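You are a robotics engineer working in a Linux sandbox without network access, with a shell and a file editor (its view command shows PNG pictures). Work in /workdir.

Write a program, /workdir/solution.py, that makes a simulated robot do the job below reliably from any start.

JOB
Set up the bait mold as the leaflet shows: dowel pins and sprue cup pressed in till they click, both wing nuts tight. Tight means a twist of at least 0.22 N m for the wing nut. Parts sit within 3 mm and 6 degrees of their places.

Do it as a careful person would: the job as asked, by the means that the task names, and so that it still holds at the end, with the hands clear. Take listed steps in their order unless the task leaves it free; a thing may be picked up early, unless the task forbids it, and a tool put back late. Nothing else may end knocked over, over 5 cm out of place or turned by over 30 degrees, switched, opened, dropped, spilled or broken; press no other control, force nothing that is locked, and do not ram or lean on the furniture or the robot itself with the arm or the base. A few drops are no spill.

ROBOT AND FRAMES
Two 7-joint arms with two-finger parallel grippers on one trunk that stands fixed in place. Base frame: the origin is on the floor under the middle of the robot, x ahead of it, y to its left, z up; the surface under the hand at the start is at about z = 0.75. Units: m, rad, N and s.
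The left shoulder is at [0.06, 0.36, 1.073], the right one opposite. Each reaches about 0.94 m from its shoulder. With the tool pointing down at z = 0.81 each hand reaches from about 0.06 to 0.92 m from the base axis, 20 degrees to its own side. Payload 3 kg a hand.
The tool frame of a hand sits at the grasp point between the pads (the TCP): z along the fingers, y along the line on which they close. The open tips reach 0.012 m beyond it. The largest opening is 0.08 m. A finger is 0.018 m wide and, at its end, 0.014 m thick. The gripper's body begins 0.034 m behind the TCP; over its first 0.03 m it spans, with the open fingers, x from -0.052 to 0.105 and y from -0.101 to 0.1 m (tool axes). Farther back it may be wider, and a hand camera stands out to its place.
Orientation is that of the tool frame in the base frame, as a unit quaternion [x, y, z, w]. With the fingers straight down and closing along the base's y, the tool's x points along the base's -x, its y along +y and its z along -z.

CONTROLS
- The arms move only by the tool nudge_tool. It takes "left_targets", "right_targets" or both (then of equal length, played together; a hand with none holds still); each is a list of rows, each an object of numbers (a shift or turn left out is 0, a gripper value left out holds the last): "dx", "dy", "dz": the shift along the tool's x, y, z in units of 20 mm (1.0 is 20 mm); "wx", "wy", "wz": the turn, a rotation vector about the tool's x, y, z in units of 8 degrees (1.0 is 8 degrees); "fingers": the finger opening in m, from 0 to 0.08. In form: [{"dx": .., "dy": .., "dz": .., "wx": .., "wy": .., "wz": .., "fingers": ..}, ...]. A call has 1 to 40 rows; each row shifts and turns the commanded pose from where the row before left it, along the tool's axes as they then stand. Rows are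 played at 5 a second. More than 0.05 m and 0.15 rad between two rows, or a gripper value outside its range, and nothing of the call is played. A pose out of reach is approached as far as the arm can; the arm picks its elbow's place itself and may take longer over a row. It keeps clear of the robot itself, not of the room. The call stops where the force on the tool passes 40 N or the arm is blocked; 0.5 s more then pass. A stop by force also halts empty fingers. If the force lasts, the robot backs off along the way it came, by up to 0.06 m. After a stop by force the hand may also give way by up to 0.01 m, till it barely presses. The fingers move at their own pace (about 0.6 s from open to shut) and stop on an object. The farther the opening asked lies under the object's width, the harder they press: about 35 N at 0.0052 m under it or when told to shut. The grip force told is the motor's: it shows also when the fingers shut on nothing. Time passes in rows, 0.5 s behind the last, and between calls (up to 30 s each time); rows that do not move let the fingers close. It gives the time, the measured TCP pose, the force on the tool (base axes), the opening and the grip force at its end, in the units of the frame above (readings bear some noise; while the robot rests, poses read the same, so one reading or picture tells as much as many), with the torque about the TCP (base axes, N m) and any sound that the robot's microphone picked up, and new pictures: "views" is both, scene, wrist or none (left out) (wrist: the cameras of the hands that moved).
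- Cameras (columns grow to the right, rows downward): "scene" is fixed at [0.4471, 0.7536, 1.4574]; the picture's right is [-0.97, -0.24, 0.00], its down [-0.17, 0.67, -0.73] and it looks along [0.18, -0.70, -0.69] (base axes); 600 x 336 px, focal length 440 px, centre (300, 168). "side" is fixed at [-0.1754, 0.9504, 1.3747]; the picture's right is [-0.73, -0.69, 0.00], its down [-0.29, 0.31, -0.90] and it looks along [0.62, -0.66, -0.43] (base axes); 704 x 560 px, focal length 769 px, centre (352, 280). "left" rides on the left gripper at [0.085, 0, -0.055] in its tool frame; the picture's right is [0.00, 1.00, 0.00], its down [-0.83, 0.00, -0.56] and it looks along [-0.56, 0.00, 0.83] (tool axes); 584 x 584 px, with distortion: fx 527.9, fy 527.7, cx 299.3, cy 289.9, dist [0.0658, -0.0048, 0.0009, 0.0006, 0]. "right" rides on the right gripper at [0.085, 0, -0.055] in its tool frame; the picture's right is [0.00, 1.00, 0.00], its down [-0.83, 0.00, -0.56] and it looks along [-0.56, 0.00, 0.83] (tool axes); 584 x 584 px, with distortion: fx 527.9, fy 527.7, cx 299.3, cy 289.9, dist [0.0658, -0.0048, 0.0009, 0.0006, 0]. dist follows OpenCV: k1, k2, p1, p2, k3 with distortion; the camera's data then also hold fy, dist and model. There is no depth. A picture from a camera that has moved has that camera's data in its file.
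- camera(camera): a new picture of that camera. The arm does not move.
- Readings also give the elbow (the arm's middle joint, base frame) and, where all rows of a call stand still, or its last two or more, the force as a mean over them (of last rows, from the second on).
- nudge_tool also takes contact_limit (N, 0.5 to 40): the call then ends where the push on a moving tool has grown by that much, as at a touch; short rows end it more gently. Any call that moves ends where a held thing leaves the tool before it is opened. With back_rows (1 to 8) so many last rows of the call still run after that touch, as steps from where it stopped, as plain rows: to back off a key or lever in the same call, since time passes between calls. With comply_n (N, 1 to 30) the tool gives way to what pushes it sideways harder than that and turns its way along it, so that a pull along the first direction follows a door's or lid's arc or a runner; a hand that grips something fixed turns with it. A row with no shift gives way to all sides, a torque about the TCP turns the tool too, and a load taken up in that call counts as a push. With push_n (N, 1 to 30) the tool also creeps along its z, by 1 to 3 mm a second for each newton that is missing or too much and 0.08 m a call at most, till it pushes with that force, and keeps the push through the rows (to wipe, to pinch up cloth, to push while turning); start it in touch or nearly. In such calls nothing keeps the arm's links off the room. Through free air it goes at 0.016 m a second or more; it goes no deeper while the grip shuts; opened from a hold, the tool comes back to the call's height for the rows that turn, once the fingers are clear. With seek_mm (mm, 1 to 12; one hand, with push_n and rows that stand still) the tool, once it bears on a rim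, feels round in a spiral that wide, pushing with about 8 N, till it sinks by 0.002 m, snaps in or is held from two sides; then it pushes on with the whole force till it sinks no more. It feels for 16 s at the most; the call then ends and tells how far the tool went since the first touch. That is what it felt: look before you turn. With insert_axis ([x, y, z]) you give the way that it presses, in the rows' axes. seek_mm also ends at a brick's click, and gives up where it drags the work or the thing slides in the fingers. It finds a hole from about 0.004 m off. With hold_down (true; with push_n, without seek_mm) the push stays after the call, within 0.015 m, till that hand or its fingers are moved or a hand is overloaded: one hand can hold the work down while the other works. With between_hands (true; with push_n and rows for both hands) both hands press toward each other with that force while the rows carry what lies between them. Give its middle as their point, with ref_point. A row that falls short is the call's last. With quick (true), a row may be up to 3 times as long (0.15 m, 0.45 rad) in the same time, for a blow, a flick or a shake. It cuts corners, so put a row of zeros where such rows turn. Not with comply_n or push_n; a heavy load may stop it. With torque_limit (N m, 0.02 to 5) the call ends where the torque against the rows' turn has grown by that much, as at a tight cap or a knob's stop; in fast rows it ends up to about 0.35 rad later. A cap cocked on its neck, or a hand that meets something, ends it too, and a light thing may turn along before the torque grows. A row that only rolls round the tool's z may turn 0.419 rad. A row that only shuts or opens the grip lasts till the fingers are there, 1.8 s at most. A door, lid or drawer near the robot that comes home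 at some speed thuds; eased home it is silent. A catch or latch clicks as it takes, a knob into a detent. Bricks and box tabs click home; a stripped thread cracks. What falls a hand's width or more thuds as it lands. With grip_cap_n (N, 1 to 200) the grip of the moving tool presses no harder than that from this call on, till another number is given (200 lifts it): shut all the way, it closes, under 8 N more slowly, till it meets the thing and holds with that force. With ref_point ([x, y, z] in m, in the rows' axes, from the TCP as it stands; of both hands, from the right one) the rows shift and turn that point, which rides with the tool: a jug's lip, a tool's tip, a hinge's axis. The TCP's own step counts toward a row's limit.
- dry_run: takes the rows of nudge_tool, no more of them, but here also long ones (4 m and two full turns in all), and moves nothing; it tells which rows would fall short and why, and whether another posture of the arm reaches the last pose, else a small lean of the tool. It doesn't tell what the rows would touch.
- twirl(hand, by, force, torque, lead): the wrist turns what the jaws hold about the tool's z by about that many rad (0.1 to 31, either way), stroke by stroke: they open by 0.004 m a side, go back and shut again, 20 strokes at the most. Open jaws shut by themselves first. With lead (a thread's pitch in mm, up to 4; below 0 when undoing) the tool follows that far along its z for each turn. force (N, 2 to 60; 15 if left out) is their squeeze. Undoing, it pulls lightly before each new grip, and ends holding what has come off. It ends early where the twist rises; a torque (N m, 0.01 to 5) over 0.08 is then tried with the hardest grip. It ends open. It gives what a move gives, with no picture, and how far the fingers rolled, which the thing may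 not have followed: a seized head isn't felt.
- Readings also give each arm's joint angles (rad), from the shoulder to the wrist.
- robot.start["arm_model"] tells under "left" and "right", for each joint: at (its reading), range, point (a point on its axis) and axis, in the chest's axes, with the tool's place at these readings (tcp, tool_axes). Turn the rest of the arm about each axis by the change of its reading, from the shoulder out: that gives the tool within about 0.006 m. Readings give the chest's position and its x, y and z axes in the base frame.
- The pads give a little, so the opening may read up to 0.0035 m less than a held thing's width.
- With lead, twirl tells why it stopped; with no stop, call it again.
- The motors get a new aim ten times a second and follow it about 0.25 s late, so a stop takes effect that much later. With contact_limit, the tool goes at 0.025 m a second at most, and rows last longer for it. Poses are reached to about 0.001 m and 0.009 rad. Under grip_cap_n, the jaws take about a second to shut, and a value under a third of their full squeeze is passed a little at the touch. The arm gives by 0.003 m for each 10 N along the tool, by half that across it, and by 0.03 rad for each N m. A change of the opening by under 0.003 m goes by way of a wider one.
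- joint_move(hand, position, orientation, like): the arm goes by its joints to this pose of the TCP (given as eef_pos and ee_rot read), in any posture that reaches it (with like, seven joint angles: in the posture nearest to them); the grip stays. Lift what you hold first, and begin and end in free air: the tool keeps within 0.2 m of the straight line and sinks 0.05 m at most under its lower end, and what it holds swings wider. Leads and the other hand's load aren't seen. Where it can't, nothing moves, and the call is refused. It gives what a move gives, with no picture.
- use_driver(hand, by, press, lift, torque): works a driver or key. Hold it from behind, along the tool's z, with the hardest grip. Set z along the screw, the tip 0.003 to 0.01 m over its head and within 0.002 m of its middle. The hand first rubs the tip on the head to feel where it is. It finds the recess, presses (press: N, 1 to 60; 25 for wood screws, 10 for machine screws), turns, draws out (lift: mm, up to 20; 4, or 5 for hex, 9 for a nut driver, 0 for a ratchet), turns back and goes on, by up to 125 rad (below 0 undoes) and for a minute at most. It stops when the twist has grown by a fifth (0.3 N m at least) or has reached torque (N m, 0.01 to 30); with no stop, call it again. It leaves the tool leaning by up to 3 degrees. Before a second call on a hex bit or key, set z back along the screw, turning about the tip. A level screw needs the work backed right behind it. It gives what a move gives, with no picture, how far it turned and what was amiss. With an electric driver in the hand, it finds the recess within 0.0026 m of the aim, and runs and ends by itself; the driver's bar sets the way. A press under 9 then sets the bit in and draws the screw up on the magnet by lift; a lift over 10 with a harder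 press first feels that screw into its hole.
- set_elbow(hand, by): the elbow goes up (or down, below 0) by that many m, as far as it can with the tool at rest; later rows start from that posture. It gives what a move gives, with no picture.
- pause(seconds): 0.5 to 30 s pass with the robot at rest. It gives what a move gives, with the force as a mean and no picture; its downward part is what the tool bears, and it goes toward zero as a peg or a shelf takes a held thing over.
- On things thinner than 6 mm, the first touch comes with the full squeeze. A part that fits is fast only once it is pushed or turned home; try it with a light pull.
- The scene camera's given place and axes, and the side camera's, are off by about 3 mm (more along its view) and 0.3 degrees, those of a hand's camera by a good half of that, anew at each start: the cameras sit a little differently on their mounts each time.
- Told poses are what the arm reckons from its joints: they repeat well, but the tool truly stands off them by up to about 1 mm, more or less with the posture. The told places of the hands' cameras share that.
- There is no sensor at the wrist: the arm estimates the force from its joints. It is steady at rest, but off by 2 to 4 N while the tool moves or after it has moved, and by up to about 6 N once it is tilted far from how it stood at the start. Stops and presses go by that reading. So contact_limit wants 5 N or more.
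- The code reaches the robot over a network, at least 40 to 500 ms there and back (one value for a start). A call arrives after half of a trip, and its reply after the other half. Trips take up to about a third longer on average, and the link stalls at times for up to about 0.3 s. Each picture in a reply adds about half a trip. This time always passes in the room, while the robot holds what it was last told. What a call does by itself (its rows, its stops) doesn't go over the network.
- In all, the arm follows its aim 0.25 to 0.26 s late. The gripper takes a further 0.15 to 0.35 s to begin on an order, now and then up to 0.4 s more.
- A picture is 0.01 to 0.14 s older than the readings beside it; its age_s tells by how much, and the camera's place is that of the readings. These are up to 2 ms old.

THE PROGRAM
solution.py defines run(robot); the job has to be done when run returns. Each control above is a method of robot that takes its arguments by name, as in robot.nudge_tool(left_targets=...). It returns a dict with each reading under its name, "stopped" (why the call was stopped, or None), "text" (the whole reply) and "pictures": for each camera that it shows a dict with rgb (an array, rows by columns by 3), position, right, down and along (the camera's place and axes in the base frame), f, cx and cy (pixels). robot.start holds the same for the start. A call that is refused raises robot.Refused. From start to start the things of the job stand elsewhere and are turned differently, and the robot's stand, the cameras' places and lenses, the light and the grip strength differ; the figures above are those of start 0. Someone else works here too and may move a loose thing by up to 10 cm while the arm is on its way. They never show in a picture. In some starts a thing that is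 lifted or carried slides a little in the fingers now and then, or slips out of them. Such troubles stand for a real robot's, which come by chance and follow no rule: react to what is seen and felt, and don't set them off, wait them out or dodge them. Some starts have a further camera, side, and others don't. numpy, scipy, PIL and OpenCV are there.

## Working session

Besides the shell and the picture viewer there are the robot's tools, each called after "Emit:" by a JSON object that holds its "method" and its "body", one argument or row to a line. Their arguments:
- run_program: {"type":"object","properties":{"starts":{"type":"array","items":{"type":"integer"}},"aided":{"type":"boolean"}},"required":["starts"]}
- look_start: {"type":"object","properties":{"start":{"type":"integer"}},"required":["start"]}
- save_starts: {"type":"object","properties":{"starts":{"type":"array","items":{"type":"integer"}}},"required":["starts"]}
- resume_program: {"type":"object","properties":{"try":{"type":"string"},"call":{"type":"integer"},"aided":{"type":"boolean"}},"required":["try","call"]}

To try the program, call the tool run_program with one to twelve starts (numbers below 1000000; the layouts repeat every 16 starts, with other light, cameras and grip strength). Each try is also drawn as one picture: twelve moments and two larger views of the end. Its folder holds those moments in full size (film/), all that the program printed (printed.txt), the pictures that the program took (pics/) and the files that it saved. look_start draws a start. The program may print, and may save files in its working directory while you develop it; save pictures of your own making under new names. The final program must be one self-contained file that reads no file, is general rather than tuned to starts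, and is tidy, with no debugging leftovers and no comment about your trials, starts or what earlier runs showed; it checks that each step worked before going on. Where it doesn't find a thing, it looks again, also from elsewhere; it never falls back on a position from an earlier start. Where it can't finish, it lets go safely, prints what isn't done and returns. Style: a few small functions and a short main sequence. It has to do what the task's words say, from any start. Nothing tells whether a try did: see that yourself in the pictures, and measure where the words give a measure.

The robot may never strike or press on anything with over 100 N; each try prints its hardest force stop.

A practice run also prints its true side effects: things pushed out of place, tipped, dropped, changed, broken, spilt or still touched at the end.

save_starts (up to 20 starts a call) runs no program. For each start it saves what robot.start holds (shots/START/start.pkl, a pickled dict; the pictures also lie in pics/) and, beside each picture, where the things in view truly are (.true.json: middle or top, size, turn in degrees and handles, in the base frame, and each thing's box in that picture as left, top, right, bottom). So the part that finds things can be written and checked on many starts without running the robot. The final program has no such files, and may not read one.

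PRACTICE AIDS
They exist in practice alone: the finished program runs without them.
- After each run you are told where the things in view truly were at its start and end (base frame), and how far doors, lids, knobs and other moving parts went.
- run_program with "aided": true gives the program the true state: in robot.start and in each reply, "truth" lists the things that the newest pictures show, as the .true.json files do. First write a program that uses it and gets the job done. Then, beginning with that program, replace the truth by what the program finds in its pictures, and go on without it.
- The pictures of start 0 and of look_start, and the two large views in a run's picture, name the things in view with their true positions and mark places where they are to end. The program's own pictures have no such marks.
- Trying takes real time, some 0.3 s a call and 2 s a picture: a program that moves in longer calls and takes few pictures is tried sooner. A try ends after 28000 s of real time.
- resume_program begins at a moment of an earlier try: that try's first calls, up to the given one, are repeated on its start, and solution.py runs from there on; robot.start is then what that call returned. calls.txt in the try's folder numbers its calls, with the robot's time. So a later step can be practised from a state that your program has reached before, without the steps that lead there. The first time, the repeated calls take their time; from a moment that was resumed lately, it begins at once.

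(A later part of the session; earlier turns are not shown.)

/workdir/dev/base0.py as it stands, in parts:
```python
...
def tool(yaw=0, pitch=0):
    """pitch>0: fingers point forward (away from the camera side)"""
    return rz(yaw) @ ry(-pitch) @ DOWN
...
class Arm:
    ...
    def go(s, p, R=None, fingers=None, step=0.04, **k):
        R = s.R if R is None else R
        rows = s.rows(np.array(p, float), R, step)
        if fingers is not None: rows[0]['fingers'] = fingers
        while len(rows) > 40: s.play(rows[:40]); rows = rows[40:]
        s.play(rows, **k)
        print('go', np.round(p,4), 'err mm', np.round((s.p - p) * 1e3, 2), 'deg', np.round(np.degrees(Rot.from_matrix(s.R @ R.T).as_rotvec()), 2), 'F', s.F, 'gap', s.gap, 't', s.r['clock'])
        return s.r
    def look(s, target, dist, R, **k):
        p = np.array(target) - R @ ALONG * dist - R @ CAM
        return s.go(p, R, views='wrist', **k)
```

Emit:
{"method": "run_program", "body": {
  "starts": [0],
  "aided": true
}}

```text
start 0: the program ran to its end; ended at 29 s after 15 calls; force stops 0; side effects: none; picture: runs/003_start0/film.png
truly, at the start (base frame, m): thick core rod middle [0.588, 0.334, 0.777], turned -90.0 degrees; thin core rod middle [0.588, 0.378, 0.776], turned -90.0 degrees; thin core rod middle [0.588, 0.246, 0.776], turned -90.0 degrees; thick core rod middle [0.588, 0.29, 0.777], turned -90.0 degrees; mold top middle [0.717, 0.185, 0.784], turned -93.0 degrees; dowel pin middle [0.452, 0.081, 0.762], turned -112.0 degrees; dowel pin middle [0.5, 0.166, 0.772], turned 58.0 degrees; wing nut middle [0.642, -0.192, 0.771], turned 90.0 degrees; wing nut middle [0.476, -0.104, 0.761], turned 122.0 degrees; sprue cup middle [0.749, -0.108, 0.774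], turned 132.0 degrees; bait mold middle [0.591, 0.1, 0.786], turned -90.0 degrees; mold work board middle [0.633, 0.1, 0.762], turned -90.0 degrees; leaflet middle [0.907, 0.171, 0.883], turned -92.0 degrees
truly, at the end (base frame, m): thick core rod middle [0.588, 0.334, 0.777], turned -90.0 degrees; thin core rod middle [0.588, 0.378, 0.776], turned -90.0 degrees; thin core rod middle [0.588, 0.246, 0.776], turned -90.0 degrees; thick core rod middle [0.588, 0.29, 0.777], turned -90.0 degrees; mold top middle [0.717, 0.185, 0.784], turned -93.0 degrees; dowel pin middle [0.452, 0.081, 0.762], turned -112.0 degrees; dowel pin middle [0.5, 0.166, 0.772], turned 58.0 degrees; wing nut middle [0.642, -0.192, 0.771], turned 90.0 degrees; wing nut middle [0.476, -0.104, 0.761], turned 122.0 degrees; sprue cup middle [0.749, -0.108, 0.774], turned 132.0 degrees; mold work board middle [0.633, 0.1, 0.762], turned -90.0 degrees; bait mold middle [0.591, 0.1, 0.786], turned -90.0 degrees; leaflet middle [0.907, 0.171, 0.883], turned -92.0 degrees
go [ 0.5  -0.3   1.05] err mm [ 0.8  0.6 -0.4] deg [0. 0. 0.] F [ 0.1 -0.8 -0.1] gap 0.08 t 3.0
go [0.7948 0.27   1.0145] err mm [-0.34 -0.2   0.83] deg [0.07 0.3  0.25] F [0.1 2.9 2.7] gap 0.08 t 5.8
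go [0.7948 0.08   1.0145] err mm [-0.14 -0.2   0.33] deg [-0.15 -0.39  0.21] F [-0.9  0.6  1.4] gap 0.08 t 7.4
go [0.55 0.1  1.  ] err mm [-0.2  2.   0. ] deg [ 0.   -0.23 -0.34] F [2.  0.  1.4] gap 0.08 t 9.5
go [0.5907 0.1    0.9466] err mm [-0.35 -0.7   0.42] deg [-0.04  0.28 -0.23] F [2.6 0.2 0.9] gap 0.08 t 10.7
go [0.5861 0.15   0.8623] err mm [ 0.62 -0.5  -0.22] deg [0.   0.11 0.  ] F [ 0.2 -1.1  2.2] gap 0.08 t 11.9
go [0.5861 0.05   0.8623] err mm [ 0.12  0.8  -0.62] deg [0.23 0.   0.23] F [0.1 0.7 2.7] gap 0.08 t 13.2
go [0.5718 0.31   0.8709] err mm [-0.44 -0.4  -0.56] deg [-0.34 -0.11 -0.23] F [-0.1  0.1  1.8] gap 0.08 t 15.2
go [0.701  0.185  0.9167] err mm [0.61 0.2  0.28] deg [ 0.26 -0.24  0.32] F [0.7 1.8 1.9] gap 0.08 t 16.9
go [0.5063 0.166  0.8328] err mm [-0.12  1.    0.42] deg [-0.34  0.23 -0.11] F [-0.3  1.4  1.6] gap 0.08 t 18.8
go [0.45 0.35 1.05] err mm [ 0.1 -1.9  0.4] deg [ 0.   -0.23  0.  ] F [1.8 0.  0.9] gap 0.08 t 21.0
go [ 0.6483 -0.192   0.8318] err mm [-1.02 -1.4   0.52] deg [0. 0. 0.] F [ 1.1  1.1 -1.3] gap 0.08 t 24.0
go [ 0.6028 -0.192   0.8478] err mm [-0.42  0.1   0.88] deg [-0.09 -0.04 -0.13] F [-0.4 -2.7 -0.6] gap 0.08 t 25.3
go [ 0.7553 -0.108   0.8348] err mm [0.58 0.3  0.82] deg [ 0.    0.34 -0.11] F [ 0.8 -0.1  0.6] gap 0.08 t 27.0
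go [ 0.7033 -0.108   0.8471] err mm [-0.08  0.   -2.32] deg [ 0.17 -0.29  0.27] F [ 2.  -0.4  0.8] gap 0.08 t 29.3
clock: 29.3
left_eef_pos: [0.45, 0.3486, 1.0508]
left_ee_rot: [0.0, 1.0, 0.002, 0.001]
left_force: [1.8, 1.4, 1.8]
left_torque: [-0.38, 0.17, -0.07]
left_finger_gap: 0.08
left_finger_force: 0.0
left_joint angles: [0.119, -0.464, -0.086, 2.595, -0.049, 1.007, 0.068]
left_elbow: [-0.0059, 0.3749, 1.392]
right_eef_pos: [0.7032, -0.108, 0.8448]
right_ee_rot: [-0.002, 0.976, 0.002, 0.219]
right_force: [2.0, -0.4, 0.8]
right_torque: [0.04, -0.05, 0.25]
right_finger_gap: 0.08
right_finger_force: 0.0
right_joint angles: [0.583, 0.642, -0.225, 1.941, -0.236, 0.169, 0.649]
right_elbow: [0.2821, -0.2361, 1.2779]
right joints allow a turn about the tool's z of: [2.269, -4.887]
chest position: [-0.0, 0.0001, 1.073]
chest axes: [[1.0, 0.0, 0.0], [0.0, 1.0, 0.0], [0.0, 0.0, 1.0]]
```

```bash
cd /workdir; ls runs/003_start0 runs/003_start0/pics; cat runs/003_start0/calls.txt | cut -c1-200; cat > mont.py <<'E'
import sys,glob
from PIL import Image, ImageDraw
# usage: mont.py out cols scale files...
out,cols,scale=sys.argv[1],int(sys.argv[2]),float(sys.argv[3]); fs=sys.argv[4:]
ims=[Image.open(f).convert('RGB') for f in fs]
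w=int(max(i.width for i in ims)*scale); h=int(max(i.height for i in ims)*scale)
W=Image.new('RGB',(w*cols,h*((len(ims)+cols-1)//cols)))
for k,(im,f) in enumerate(zip(ims,fs)):
    im=im.resize((int(im.width*scale),int(im.height*scale)),Image.LANCZOS)
    ImageDraw.Draw(im).text((3,3),f.replace('runs/','').replace('pics/',''),fill=(255,255,0))
    W.paste(im,((k%cols)*w,(k//cols)*h))
W.save(out)
E
ls runs/003_start0/pics/*left.png
```

```text
runs/003_start0:
calls.txt
film
film.png
pics
printed.txt
solution.py

runs/003_start0/pics:
000_left.json
000_left.png
000_right.json
000_right.png
000_scene.json
000_scene.png
000_side.json
000_side.png
002_left.json
002_left.png
004_left.json
004_left.png
006_left.json
006_left.png
007_left.json
007_left.png
009_left.json
009_left.png
010_left.json
010_left.png
011_left.json
011_left.png
012_left.json
012_left.png
015_right.json
015_right.png
017_right.json
017_right.png
018_right.json
018_right.png
019_right.json
019_right.png
1 3.0 s nudge_tool
2 5.8 s nudge_tool
3 7.4 s nudge_tool
4 9.5 s nudge_tool
5 10.7 s nudge_tool
6 11.9 s nudge_tool
7 13.2 s nudge_tool
8 15.2 s nudge_tool
9 16.9 s nudge_tool
10 18.8 s nudge_tool
11 21.0 s nudge_tool
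12 24.0 s nudge_tool
13 25.3 s nudge_tool
14 27.0 s nudge_tool
15 29.3 s nudge_tool
runs/003_start0/pics/000_left.png
runs/003_start0/pics/002_left.png
runs/003_start0/pics/004_left.png
runs/003_start0/pics/006_left.png
runs/003_start0/pics/007_left.png
runs/003_start0/pics/009_left.png
runs/003_start0/pics/010_left.png
runs/003_start0/pics/011_left.png
runs/003_start0/pics/012_left.png
```

```bash
cd /workdir; python3 -c "
from PIL import Image
W=Image.new('RGB',(1752,876))
for k,i in enumerate(['002','004']):
    W.paste(Image.open(f'runs/003_start0/pics/{i}_left.png').rotate(180).resize((876,876),Image.LANCZOS),(k*876,0))
W.save('v/a.png')"
P=runs/003_start0/pics; python3 mont.py v/b.png 3 1 $P/006_left.png $P/007_left.png $P/009_left.png $P/010_left.png $P/011_left.png $P/012_left.png;  python3 mont.py v/c.png 2 1 $P/01[5789]_right.png
```

```text
(no output)
```

View /workdir/v/a.png

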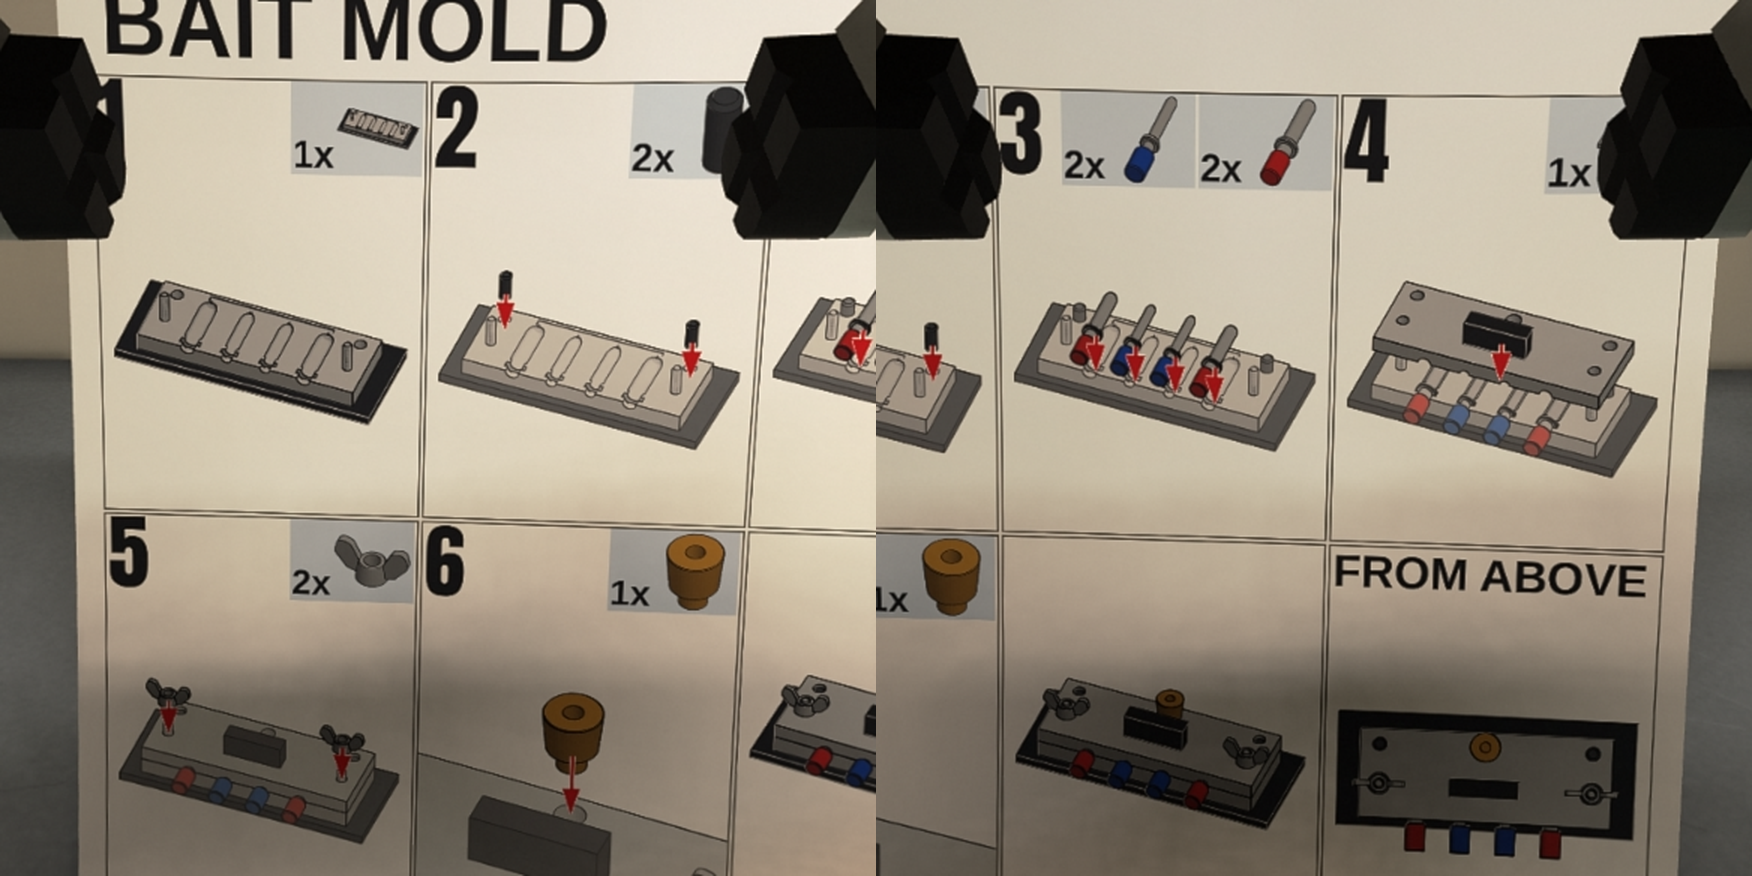

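View /workdir/v/b.png

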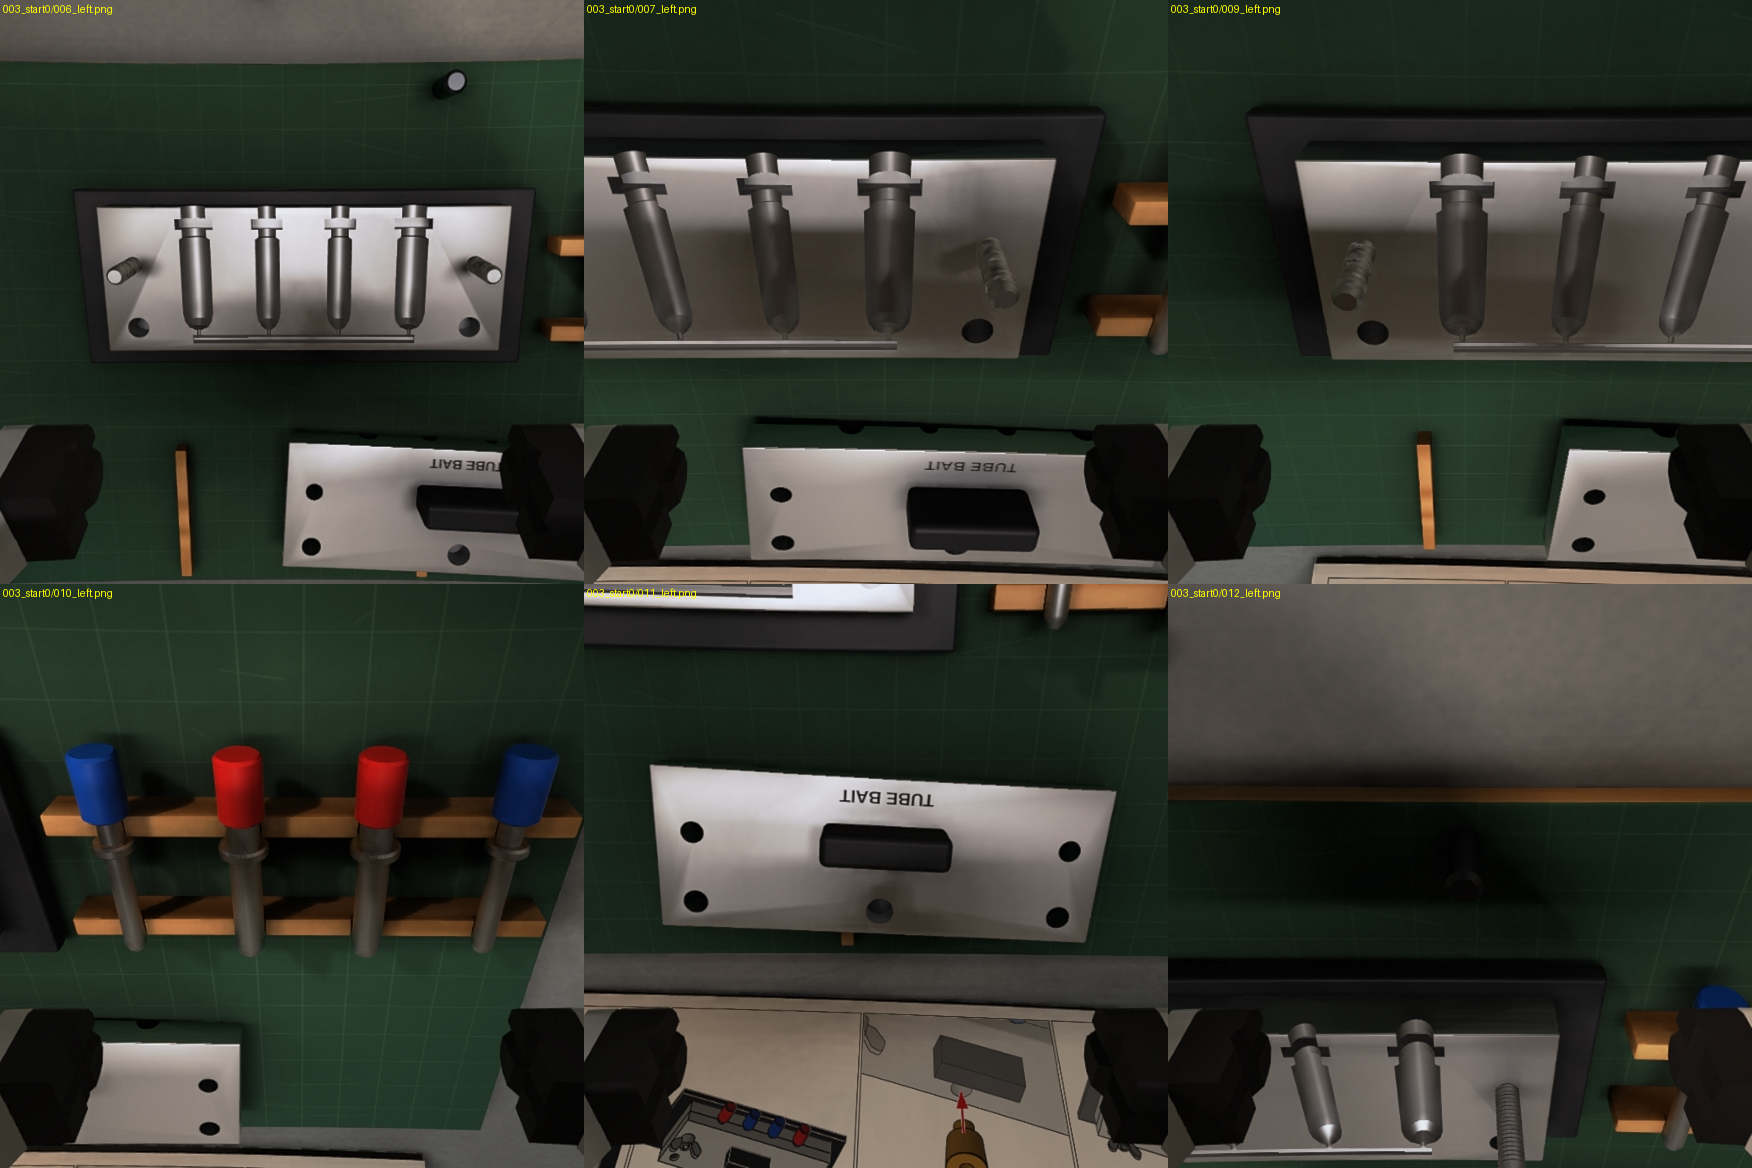

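View /workdir/v/c.png

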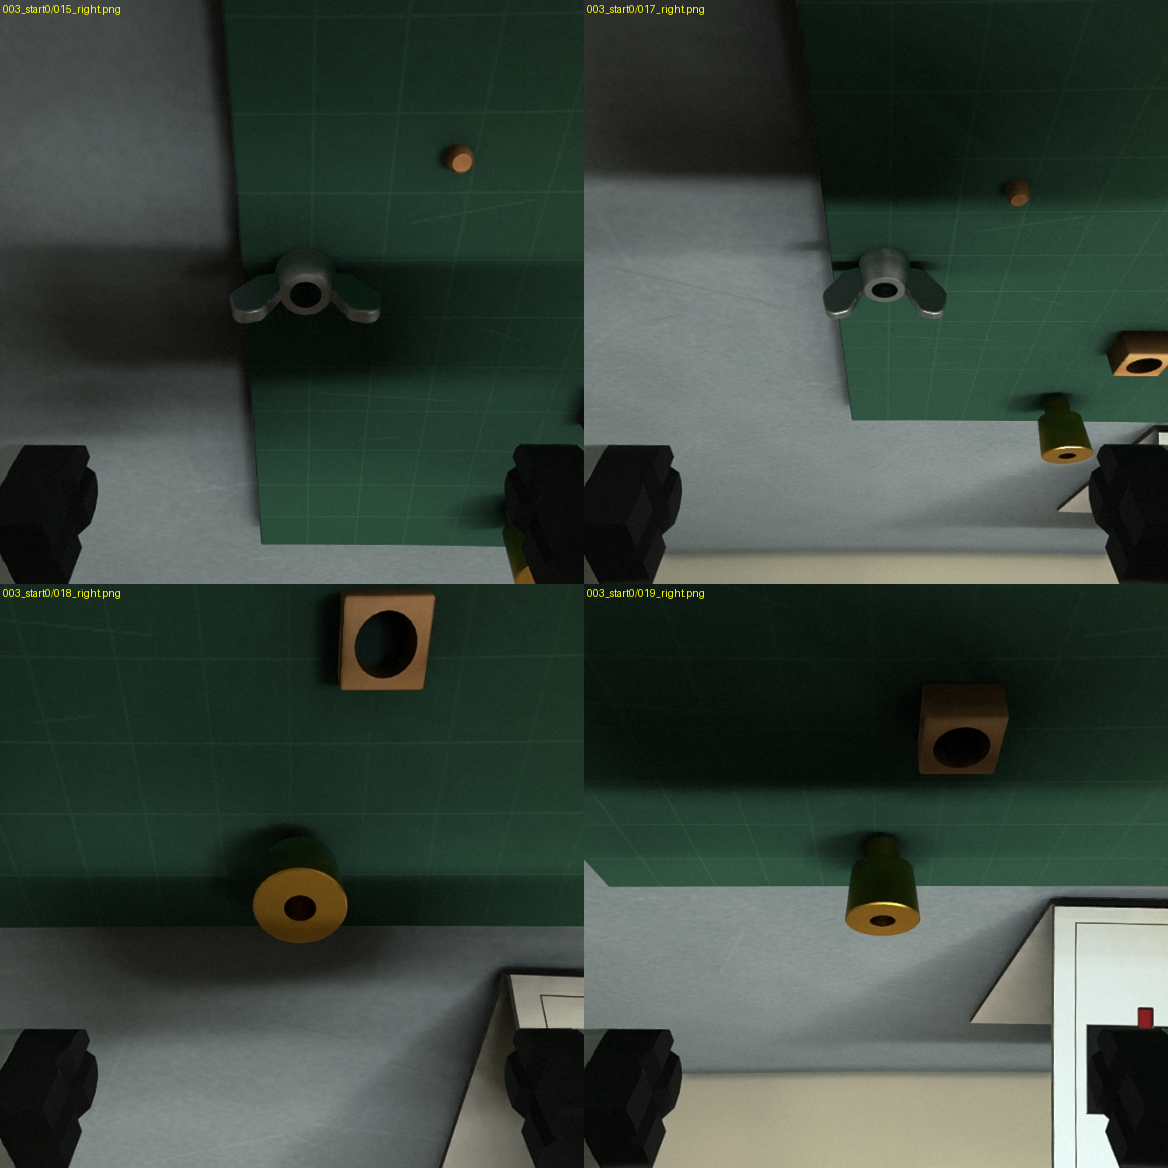

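```bash
cd /workdir; cat > dev/e2.py <<'E'
def run(robot):
    L, A = Arm(robot, 'left'), Arm(robot, 'right')
    L.go([0.4,0.45,1.1], tool())
    m=np.array([0.591,0,0.785])
    for yaw in (0,-45,-90,0,45,90,135,180):
        A.go(m+[0,0,0.15],tool(yaw),views='wrist'); print(A.r['right_joint angles'])
    A.go(m+[0,0,0.15],tool(90))
    A.look(m+[0,-0.06,0],0.17,tool(90,25))
    A.look(m+[0,-0.05,0],0.17,tool(0,25))
    A.look(m+[0,-0.03,0],0.17,tool(0,-30))
    for t in ([0.581,-0.16,0.771],[0.661,-0.146,0.774],[0.589,-0.325,0.762]):
        A.go(np.array(t)+[0,0,0.12],tool(0))
        for yaw,p in ((-29,20),(-29,-30),(61,20),(20,0)):
            A.look(t,0.16,tool(yaw,p))
    A.go([0.6,-0.1,0.95],tool())
    t=[0.728,0,0.79]
    for yaw,p in ((0,10),(0,-25),(70,10)):
        A.look(t,0.24,tool(yaw,p))
    A.go([0.45,-0.35,1.05],tool())
    t=[0.588,0.21,0.777]
    for yaw,p in ((0,20),(0,-30),(-80,15),(-45,0)):
        L.look(t,0.18,tool(yaw,p))
    # the right hand seen by the left camera
    L.go([0.5,0.3,1.05],tool(-90,45))
    A.go([0.5,-0.05,1.0],tool(),fingers=0.02)
    L.look([0.5,-0.05,1.04],0.28,tool(-90,56))
    L.look([0.5,-0.05,1.0],0.17,tool(-90,56))
    A.go([0.5,-0.05,1.0],tool(90))
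    L.look([0.5,-0.05,1.0],0.2,tool(-90,56))
E
cat dev/base0.py dev/e2.py > solution.py
```

```text
(no output)
```

Emit:
{"method": "run_program", "body": {
  "starts": [9],
  "aided": true
}}

```text
start 9: the program ran to its end; ended at 105 s after 43 calls; force stops 1, the hardest at 46 N; side effects: none; picture: runs/004_start9/film.png
truly, at the start (base frame, m): thick core rod middle [0.588, 0.234, 0.777], turned -90.0 degrees; thin core rod middle [0.588, 0.278, 0.776], turned -90.0 degrees; thin core rod middle [0.588, 0.146, 0.776], turned -90.0 degrees; thick core rod middle [0.588, 0.19, 0.777], turned -90.0 degrees; mold top middle [0.728, 0.0, 0.786], turned -90.0 degrees; dowel pin middle [0.457, 0.015, 0.762], turned -63.0 degrees; dowel pin middle [0.589, -0.325, 0.762], turned 112.0 degrees; wing nut middle [0.581, -0.16, 0.771], turned 61.0 degrees; wing nut middle [0.685, -0.3, 0.771], turned -113.0 degrees; sprue cup middle [0.661, -0.146, 0.774], turned 144.0 degrees; bait mold middle [0.591, 0.0, 0.786], turned -90.0 degrees; mold work board middle [0.633, 0.0, 0.762], turned -90.0 degrees
truly, at the end (base frame, m): thick core rod middle [0.588, 0.234, 0.777], turned -90.0 degrees; thin core rod middle [0.588, 0.278, 0.776], turned -90.0 degrees; thin core rod middle [0.588, 0.146, 0.776], turned -90.0 degrees; thick core rod middle [0.588, 0.19, 0.777], turned -90.0 degrees; mold top middle [0.728, 0.0, 0.786], turned -90.0 degrees; dowel pin middle [0.457, 0.015, 0.762], turned -63.0 degrees; dowel pin middle [0.589, -0.325, 0.762], turned 112.0 degrees; wing nut middle [0.581, -0.16, 0.771], turned 61.0 degrees; wing nut middle [0.685, -0.3, 0.771], turned -113.0 degrees; sprue cup middle [0.661, -0.146, 0.774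], turned 144.0 degrees; bait mold middle [0.591, 0.0, 0.786], turned -90.0 degrees; mold work board middle [0.633, 0.0, 0.762], turned -90.0 degrees
] err mm [-0.58 -0.92  0.28] deg [0.05 0.36 0.17] F [-2.2 -1.  -1.9] gap 0.08 t 58.0
go [ 0.589 -0.325  0.882] err mm [ 0.9  0.8 -0.7] deg [ 0.   -0.11 -0.23] F [-0.3 -1.1 -2.5] gap 0.08 t 60.6
go [ 0.5618 -0.3099  0.833 ] err mm [-0.23 -0.96 -0.07] deg [0.08 0.24 0.19] F [-0.2  1.9 -1.2] gap 0.08 t 63.0
go [ 0.6191 -0.3417  0.8314] err mm [-0.99 -0.12  0.58] deg [-0.17 -0.39  0.11] F [-1.7 -1.1 -0.5] gap 0.08 t 65.4
go [ 0.5739 -0.3522  0.833 ] err mm [ 0.26 -0.03  0.03] deg [ 0.16  0.21 -0.22] F [-2.1  0.5 -0.4] gap 0.08 t 69.2
go [ 0.5844 -0.3267  0.8393] err mm [-0.08  0.28 -0.02] deg [ 0.15 -0.21 -0.08] F [-1.   0.5 -1.3] gap 0.08 t 71.4
go [ 0.6  -0.1   0.95] err mm [-0.3  0.6 -0.2] deg [-0.34  0.34  0.11] F [-1.4  0.6 -0.5] gap 0.08 t 73.7
go [0.654  0.     0.9226] err mm [ 1.04 -0.9   0.26] deg [ 0.14  0.02 -0.33] F [-0.5 -0.4 -0.8] gap 0.08 t 75.0
go [0.7434 0.     0.9411] err mm [-25.03   1.    -4.92] deg [ 0.19 -9.94  0.31] F [ 0.2  1.4 -0.6] gap 0.08 t 76.8
go [ 0.7027 -0.0696  0.9226] err mm [ 0.52 -1.03  0.46] deg [-0.12 -0.03  0.05] F [-1.3 -0.2 -0.2] gap 0.08 t 79.7
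go [ 0.45 -0.35  1.05] err mm [-0.8  1.7  0.1] deg [ 0.46  0.   -0.23] F [-0.6  0.4 -1. ] gap 0.08 t 82.5
go [0.5407 0.21   0.8597] err mm [ 0.69  1.4  -0.07] deg [0.43 0.3  0.19] F [-1.3 -1.  -0.3] gap 0.08 t 85.2
go [0.6209 0.21   0.8664] err mm [-0.84 -0.3   0.33] deg [-0.31 -0.45 -0.27] F [ 0.2 -0.2 -0.1] gap 0.08 t 87.4
go [0.5811 0.2493 0.8635] err mm [0.93 0.   0.52] deg [ 0.32  0.03 -0.02] F [-0.5 -0.1 -1.1] gap 0.08 t 90.6
go [0.5766 0.2214 0.8709] err mm [-0.57  0.67 -0.76] deg [-0.26 -0.02  0.48] F [-0.8 -0.2 -0.6] gap 0.08 t 92.5
go [0.5  0.3  1.05] err mm [ 0.7 -0.7  0.9] deg [ 0.13 -0.21 -0.09] F [-2.2 -0.3 -0.3] gap 0.08 t 94.9
go [ 0.5  -0.05  1.  ] err mm [-1.  -0.8 -2.3] deg [-0.46  0.11  0.23] F [-0.2 -1.2 -1.2] gap 0.0201 t 97.2
go [0.5    0.1368 1.0787] err mm [-0.1   0.76  0.36] deg [-0.28  0.1  -0.33] F [-1.4  1.6  1.1] gap 0.08 t 99.7
go [0.5    0.0269 1.0391] err mm [2.4  6.75 2.78] deg [-0.94  0.19  0.36] F [-3.1 13.5  7.9] gap 0.08 t 101.2
STOPPED stopped in row 6 (left hand): the force on the tool passed its limit at 46 N (the readings are from after the stop) (hand on the other arm); the commanded pose is now the measured one
go [ 0.5  -0.05  1.  ] err mm [10.9 -4.4 -1.6] deg [  1.1    1.78 -60.67] F [-1.  -0.5 -1.5] gap 0.0201 t 103.2
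go [0.5    0.0568 1.039 ] err mm [-13.6  -15.45  -1.52] deg [-1.19  0.72 -0.2 ] F [-2.  -0.2  2.1] gap 0.08 t 104.9
```

```bash
cd /workdir; R=runs/004_start9; head -42 $R/printed.txt | cut -c1-150; ls $R/pics/*.png | grep -v 000 | xargs -n1 basename | tr '\n' ' '; F=($(ls $R/pics/*.png | grep -v 000_)); python3 mont.py v/a.png 4 0.75 ${F[@]:0:12}; python3 mont.py v/b.png 4 0.75 ${F[@]:12:12}; python3 mont.py v/c.png 3 1 ${F[@]:24:9}
```

```text
go [0.4  0.45 1.1 ] err mm [-0.3 -0.3 -0.3] deg [-0.23  0.    0.  ] F [ 0.2 -1.6 -0.2] gap 0.08 t 2.5
go [0.591 0.    0.935] err mm [ 0.  -0.8  0.8] deg [0. 0. 0.] F [-1.1  0.2 -2. ] gap 0.08 t 5.8
[0.323, 0.445, 0.298, 1.84, -0.166, 0.881, 0.7]
go [0.591 0.    0.935] err mm [ 0.3  1.1 -1. ] deg [0.04 0.11 0.23] F [-1.   0.  -0.9] gap 0.08 t 8.6
[0.44, 0.44, 0.171, 1.836, -0.093, 0.874, 1.438]
go [0.591 0.    0.935] err mm [-0.5 -0.2  0.3] deg [-0.08 -0.24 -0.4 ] F [-0.5  0.  -2.9] gap 0.08 t 10.8
[0.853, 0.442, -0.283, 1.843, 0.152, 0.876, 2.079]
go [0.591 0.    0.935] err mm [-0.5 -0.5  0.2] deg [-0.23 -0.11  0.11] F [-0.2 -0.5 -0.2] gap 0.08 t 14.2
[0.618, 0.428, -0.024, 1.843, 0.009, 0.873, 0.588]
go [0.591 0.    0.935] err mm [0.4 0.  0.3] deg [0.17 0.19 0.18] F [-0.3  0.  -1.4] gap 0.08 t 16.3
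[0.497, 0.433, 0.106, 1.838, -0.054, 0.874, -0.161]
go [0.591 0.    0.935] err mm [ 0.1  0.3 -0.4] deg [-0.08  0.08 -0.08] F [-0.6 -0.3  0. ] gap 0.08 t 18.3
[0.386, 0.442, 0.232, 1.836, -0.127, 0.88, -0.892]
go [0.591 0.    0.935] err mm [0.  0.  0.5] deg [ 0.3   0.12 -0.18] F [-1.7  0.4 -1.6] gap 0.08 t 20.4
[0.3, 0.45, 0.325, 1.838, -0.173, 0.881, -1.648]
go [0.591 0.    0.935] err mm [-0.4  0.4  0.2] deg [-0.11 -0.34  0.34] F [ 0.1  1.6 -1.6] gap 0.08 t 22.5
[0.185, 0.469, 0.456, 1.84, -0.267, 0.887, -2.382]
go [0.591 0.    0.935] err mm [ 0.1  0.4 -0.6] deg [-0.08  0.08 -0.49] F [-1.6 -0.4 -1.5] gap 0.08 t 25.7
go [ 0.591  -0.1057  0.8581] err mm [-0.7   1.12  0.28] deg [-0.01  0.11  0.27] F [-1.8 -0.6 -1.5] gap 0.08 t 28.0
go [ 0.5453 -0.05    0.8581] err mm [1.02 0.   0.38] deg [ 0.19 -0.18 -0.31] F [-0.5  0.4 -1.5] gap 0.08 t 31.2
go [ 0.6247 -0.03    0.8644] err mm [-0.17  0.1  -0.69] deg [-0.33  0.27  0.09] F [-0.8 -1.6 -1.4] gap 0.08 t 33.6
go [ 0.581 -0.16   0.891] err mm [-0.1 -0.7  0. ] deg [ 0.69  0.   -0.11] F [-0.1 -0.8 -0.6] gap 0.08 t 35.2
go [ 0.5538 -0.1449  0.842 ] err mm [ 0.47 -0.56 -0.47] deg [-0.41 -0.24  0.23] F [ 1.2  0.  -2.4] gap 0.08 t 36.9
go [ 0.6111 -0.1767  0.8404] err mm [ 0.01 -0.62 -0.32] deg [ 0.25  0.25 -0.31] F [ 0.  -0.8  0.5] gap 0.08 t 39.9
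go [ 0.5659 -0.1872  0.842 ] err mm [-0.64 -0.23  0.23] deg [-0.21 -0.21  0.26] F [-0.9 -1.  -1.6] gap 0.08 t 43.3
go [ 0.5764 -0.1617  0.8483] err mm [ 0.62  0.28 -0.22] deg [-0.17  0.32 -0.3 ] F [-1.2  1.  -0.4] gap 0.08 t 45.3
go [ 0.661 -0.146  0.894] err mm [-0.4  0.6  0.7] deg [0.23 0.11 0.11] F [-0.7  0.3 -2.1] gap 0.08 t 46.8
go [ 0.6338 -0.1309  0.845 ] err mm [ 0.97 -0.36  0.23] deg [-0.1  -0.09  0.04] F [-0.2  1.2 -1.7] gap 0.08 t 48.5
go [ 0.6911 -0.1627  0.8434] err mm [-0.19  1.48 -0.42] deg [-0.08 -0.18  0.23] F [-1.5 -0.5 -0.5] gap 0.08 t 51.5
go [ 0.6459 -0.1732  0.845 ] err mm [-0.54 -0.23  0.13] deg [-0.06 -0.34 -0.17] F [-0.9 -0.5 -0.1] gap 0.08 t 55.1
go [ 0.6564 -0.1477  0.8513] err mm [-0.58 -0.92  0.28] deg [0.05 0.36 0.17] F [-2.2 -1.  -1.9] gap 0.08 t 58.0
go [ 0.589 -0.325  0.882] err mm [ 0.9  0.8 -0.7] deg [ 0.   -0.11 -0.23] F [-0.3 -1.1 -2.5] gap 0.08 t 60.6
go [ 0.5618 -0.3099  0.833 ] err mm [-0.23 -0.96 -0.07] deg [0.08 0.24 0.19] F [-0.2  1.9 -1.2] gap 0.08 t 63.0
go [ 0.6191 -0.3417  0.8314] err mm [-0.99 -0.12  0.58] deg [-0.17 -0.39  0.11] F [-1.7 -1.1 -0.5] gap 0.08 t 65.4
go [ 0.5739 -0.3522  0.833 ] err mm [ 0.26 -0.03  0.03] deg [ 0.16  0.21 -0.22] F [-2.1  0.5 -0.4] gap 0.08 t 69.2
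go [ 0.5844 -0.3267  0.8393] err mm [-0.08  0.28 -0.02] deg [ 0.15 -0.21 -0.08] F [-1.   0.5 -1.3] gap 0.08 t 71.4
go [ 0.6  -0.1   0.95] err mm [-0.3  0.6 -0.2] deg [-0.34  0.34  0.11] F [-1.4  0.6 -0.5] gap 0.08 t 73.7
go [0.654  0.     0.9226] err mm [ 1.04 -0.9   0.26] deg [ 0.14  0.02 -0.33] F [-0.5 -0.4 -0.8] gap 0.08 t 75.0
go [0.7434 0.     0.9411] err mm [-25.03   1.    -4.92] deg [ 0.19 -9.94  0.31] F [ 0.2  1.4 -0.6] gap 0.08 t 76.8
go [ 0.7027 -0.0696  0.9226] err mm [ 0.52 -1.03  0.46] deg [-0.12 -0.03  0.05] F [-1.3 -0.2 -0.2] gap 0.08 t 79.7
go [ 0.45 -0.35  1.05] err mm [-0.8  1.7  0.1] deg [ 0.46  0.   -0.23] F [-0.6  0.4 -1. ] gap 0.08 t 82.5
go [0.5407 0.21   0.8597] err mm [ 0.69  1.4  -0.07] deg [0.43 0.3  0.19] F [-1.3 -1.  -0.3] gap 0.08 t 85.2
002_right.png 004_right.png 005_right.png 007_right.png 008_right.png 010_right.png 011_right.png 012_right.png 015_right.png 017_right.png 018_right.png 021_right.png 022_right.png 024_right.png 025_right.png 028_right.png 029_right.png 031_right.png 032_right.png 035_right.png 037_right.png 038_right.png 040_right.png 042_right.png 044_right.png 045_right.png 048_left.png 049_left.png 050_left.png 052_left.png 056_left.png 057_left.png 060_left.png 
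```

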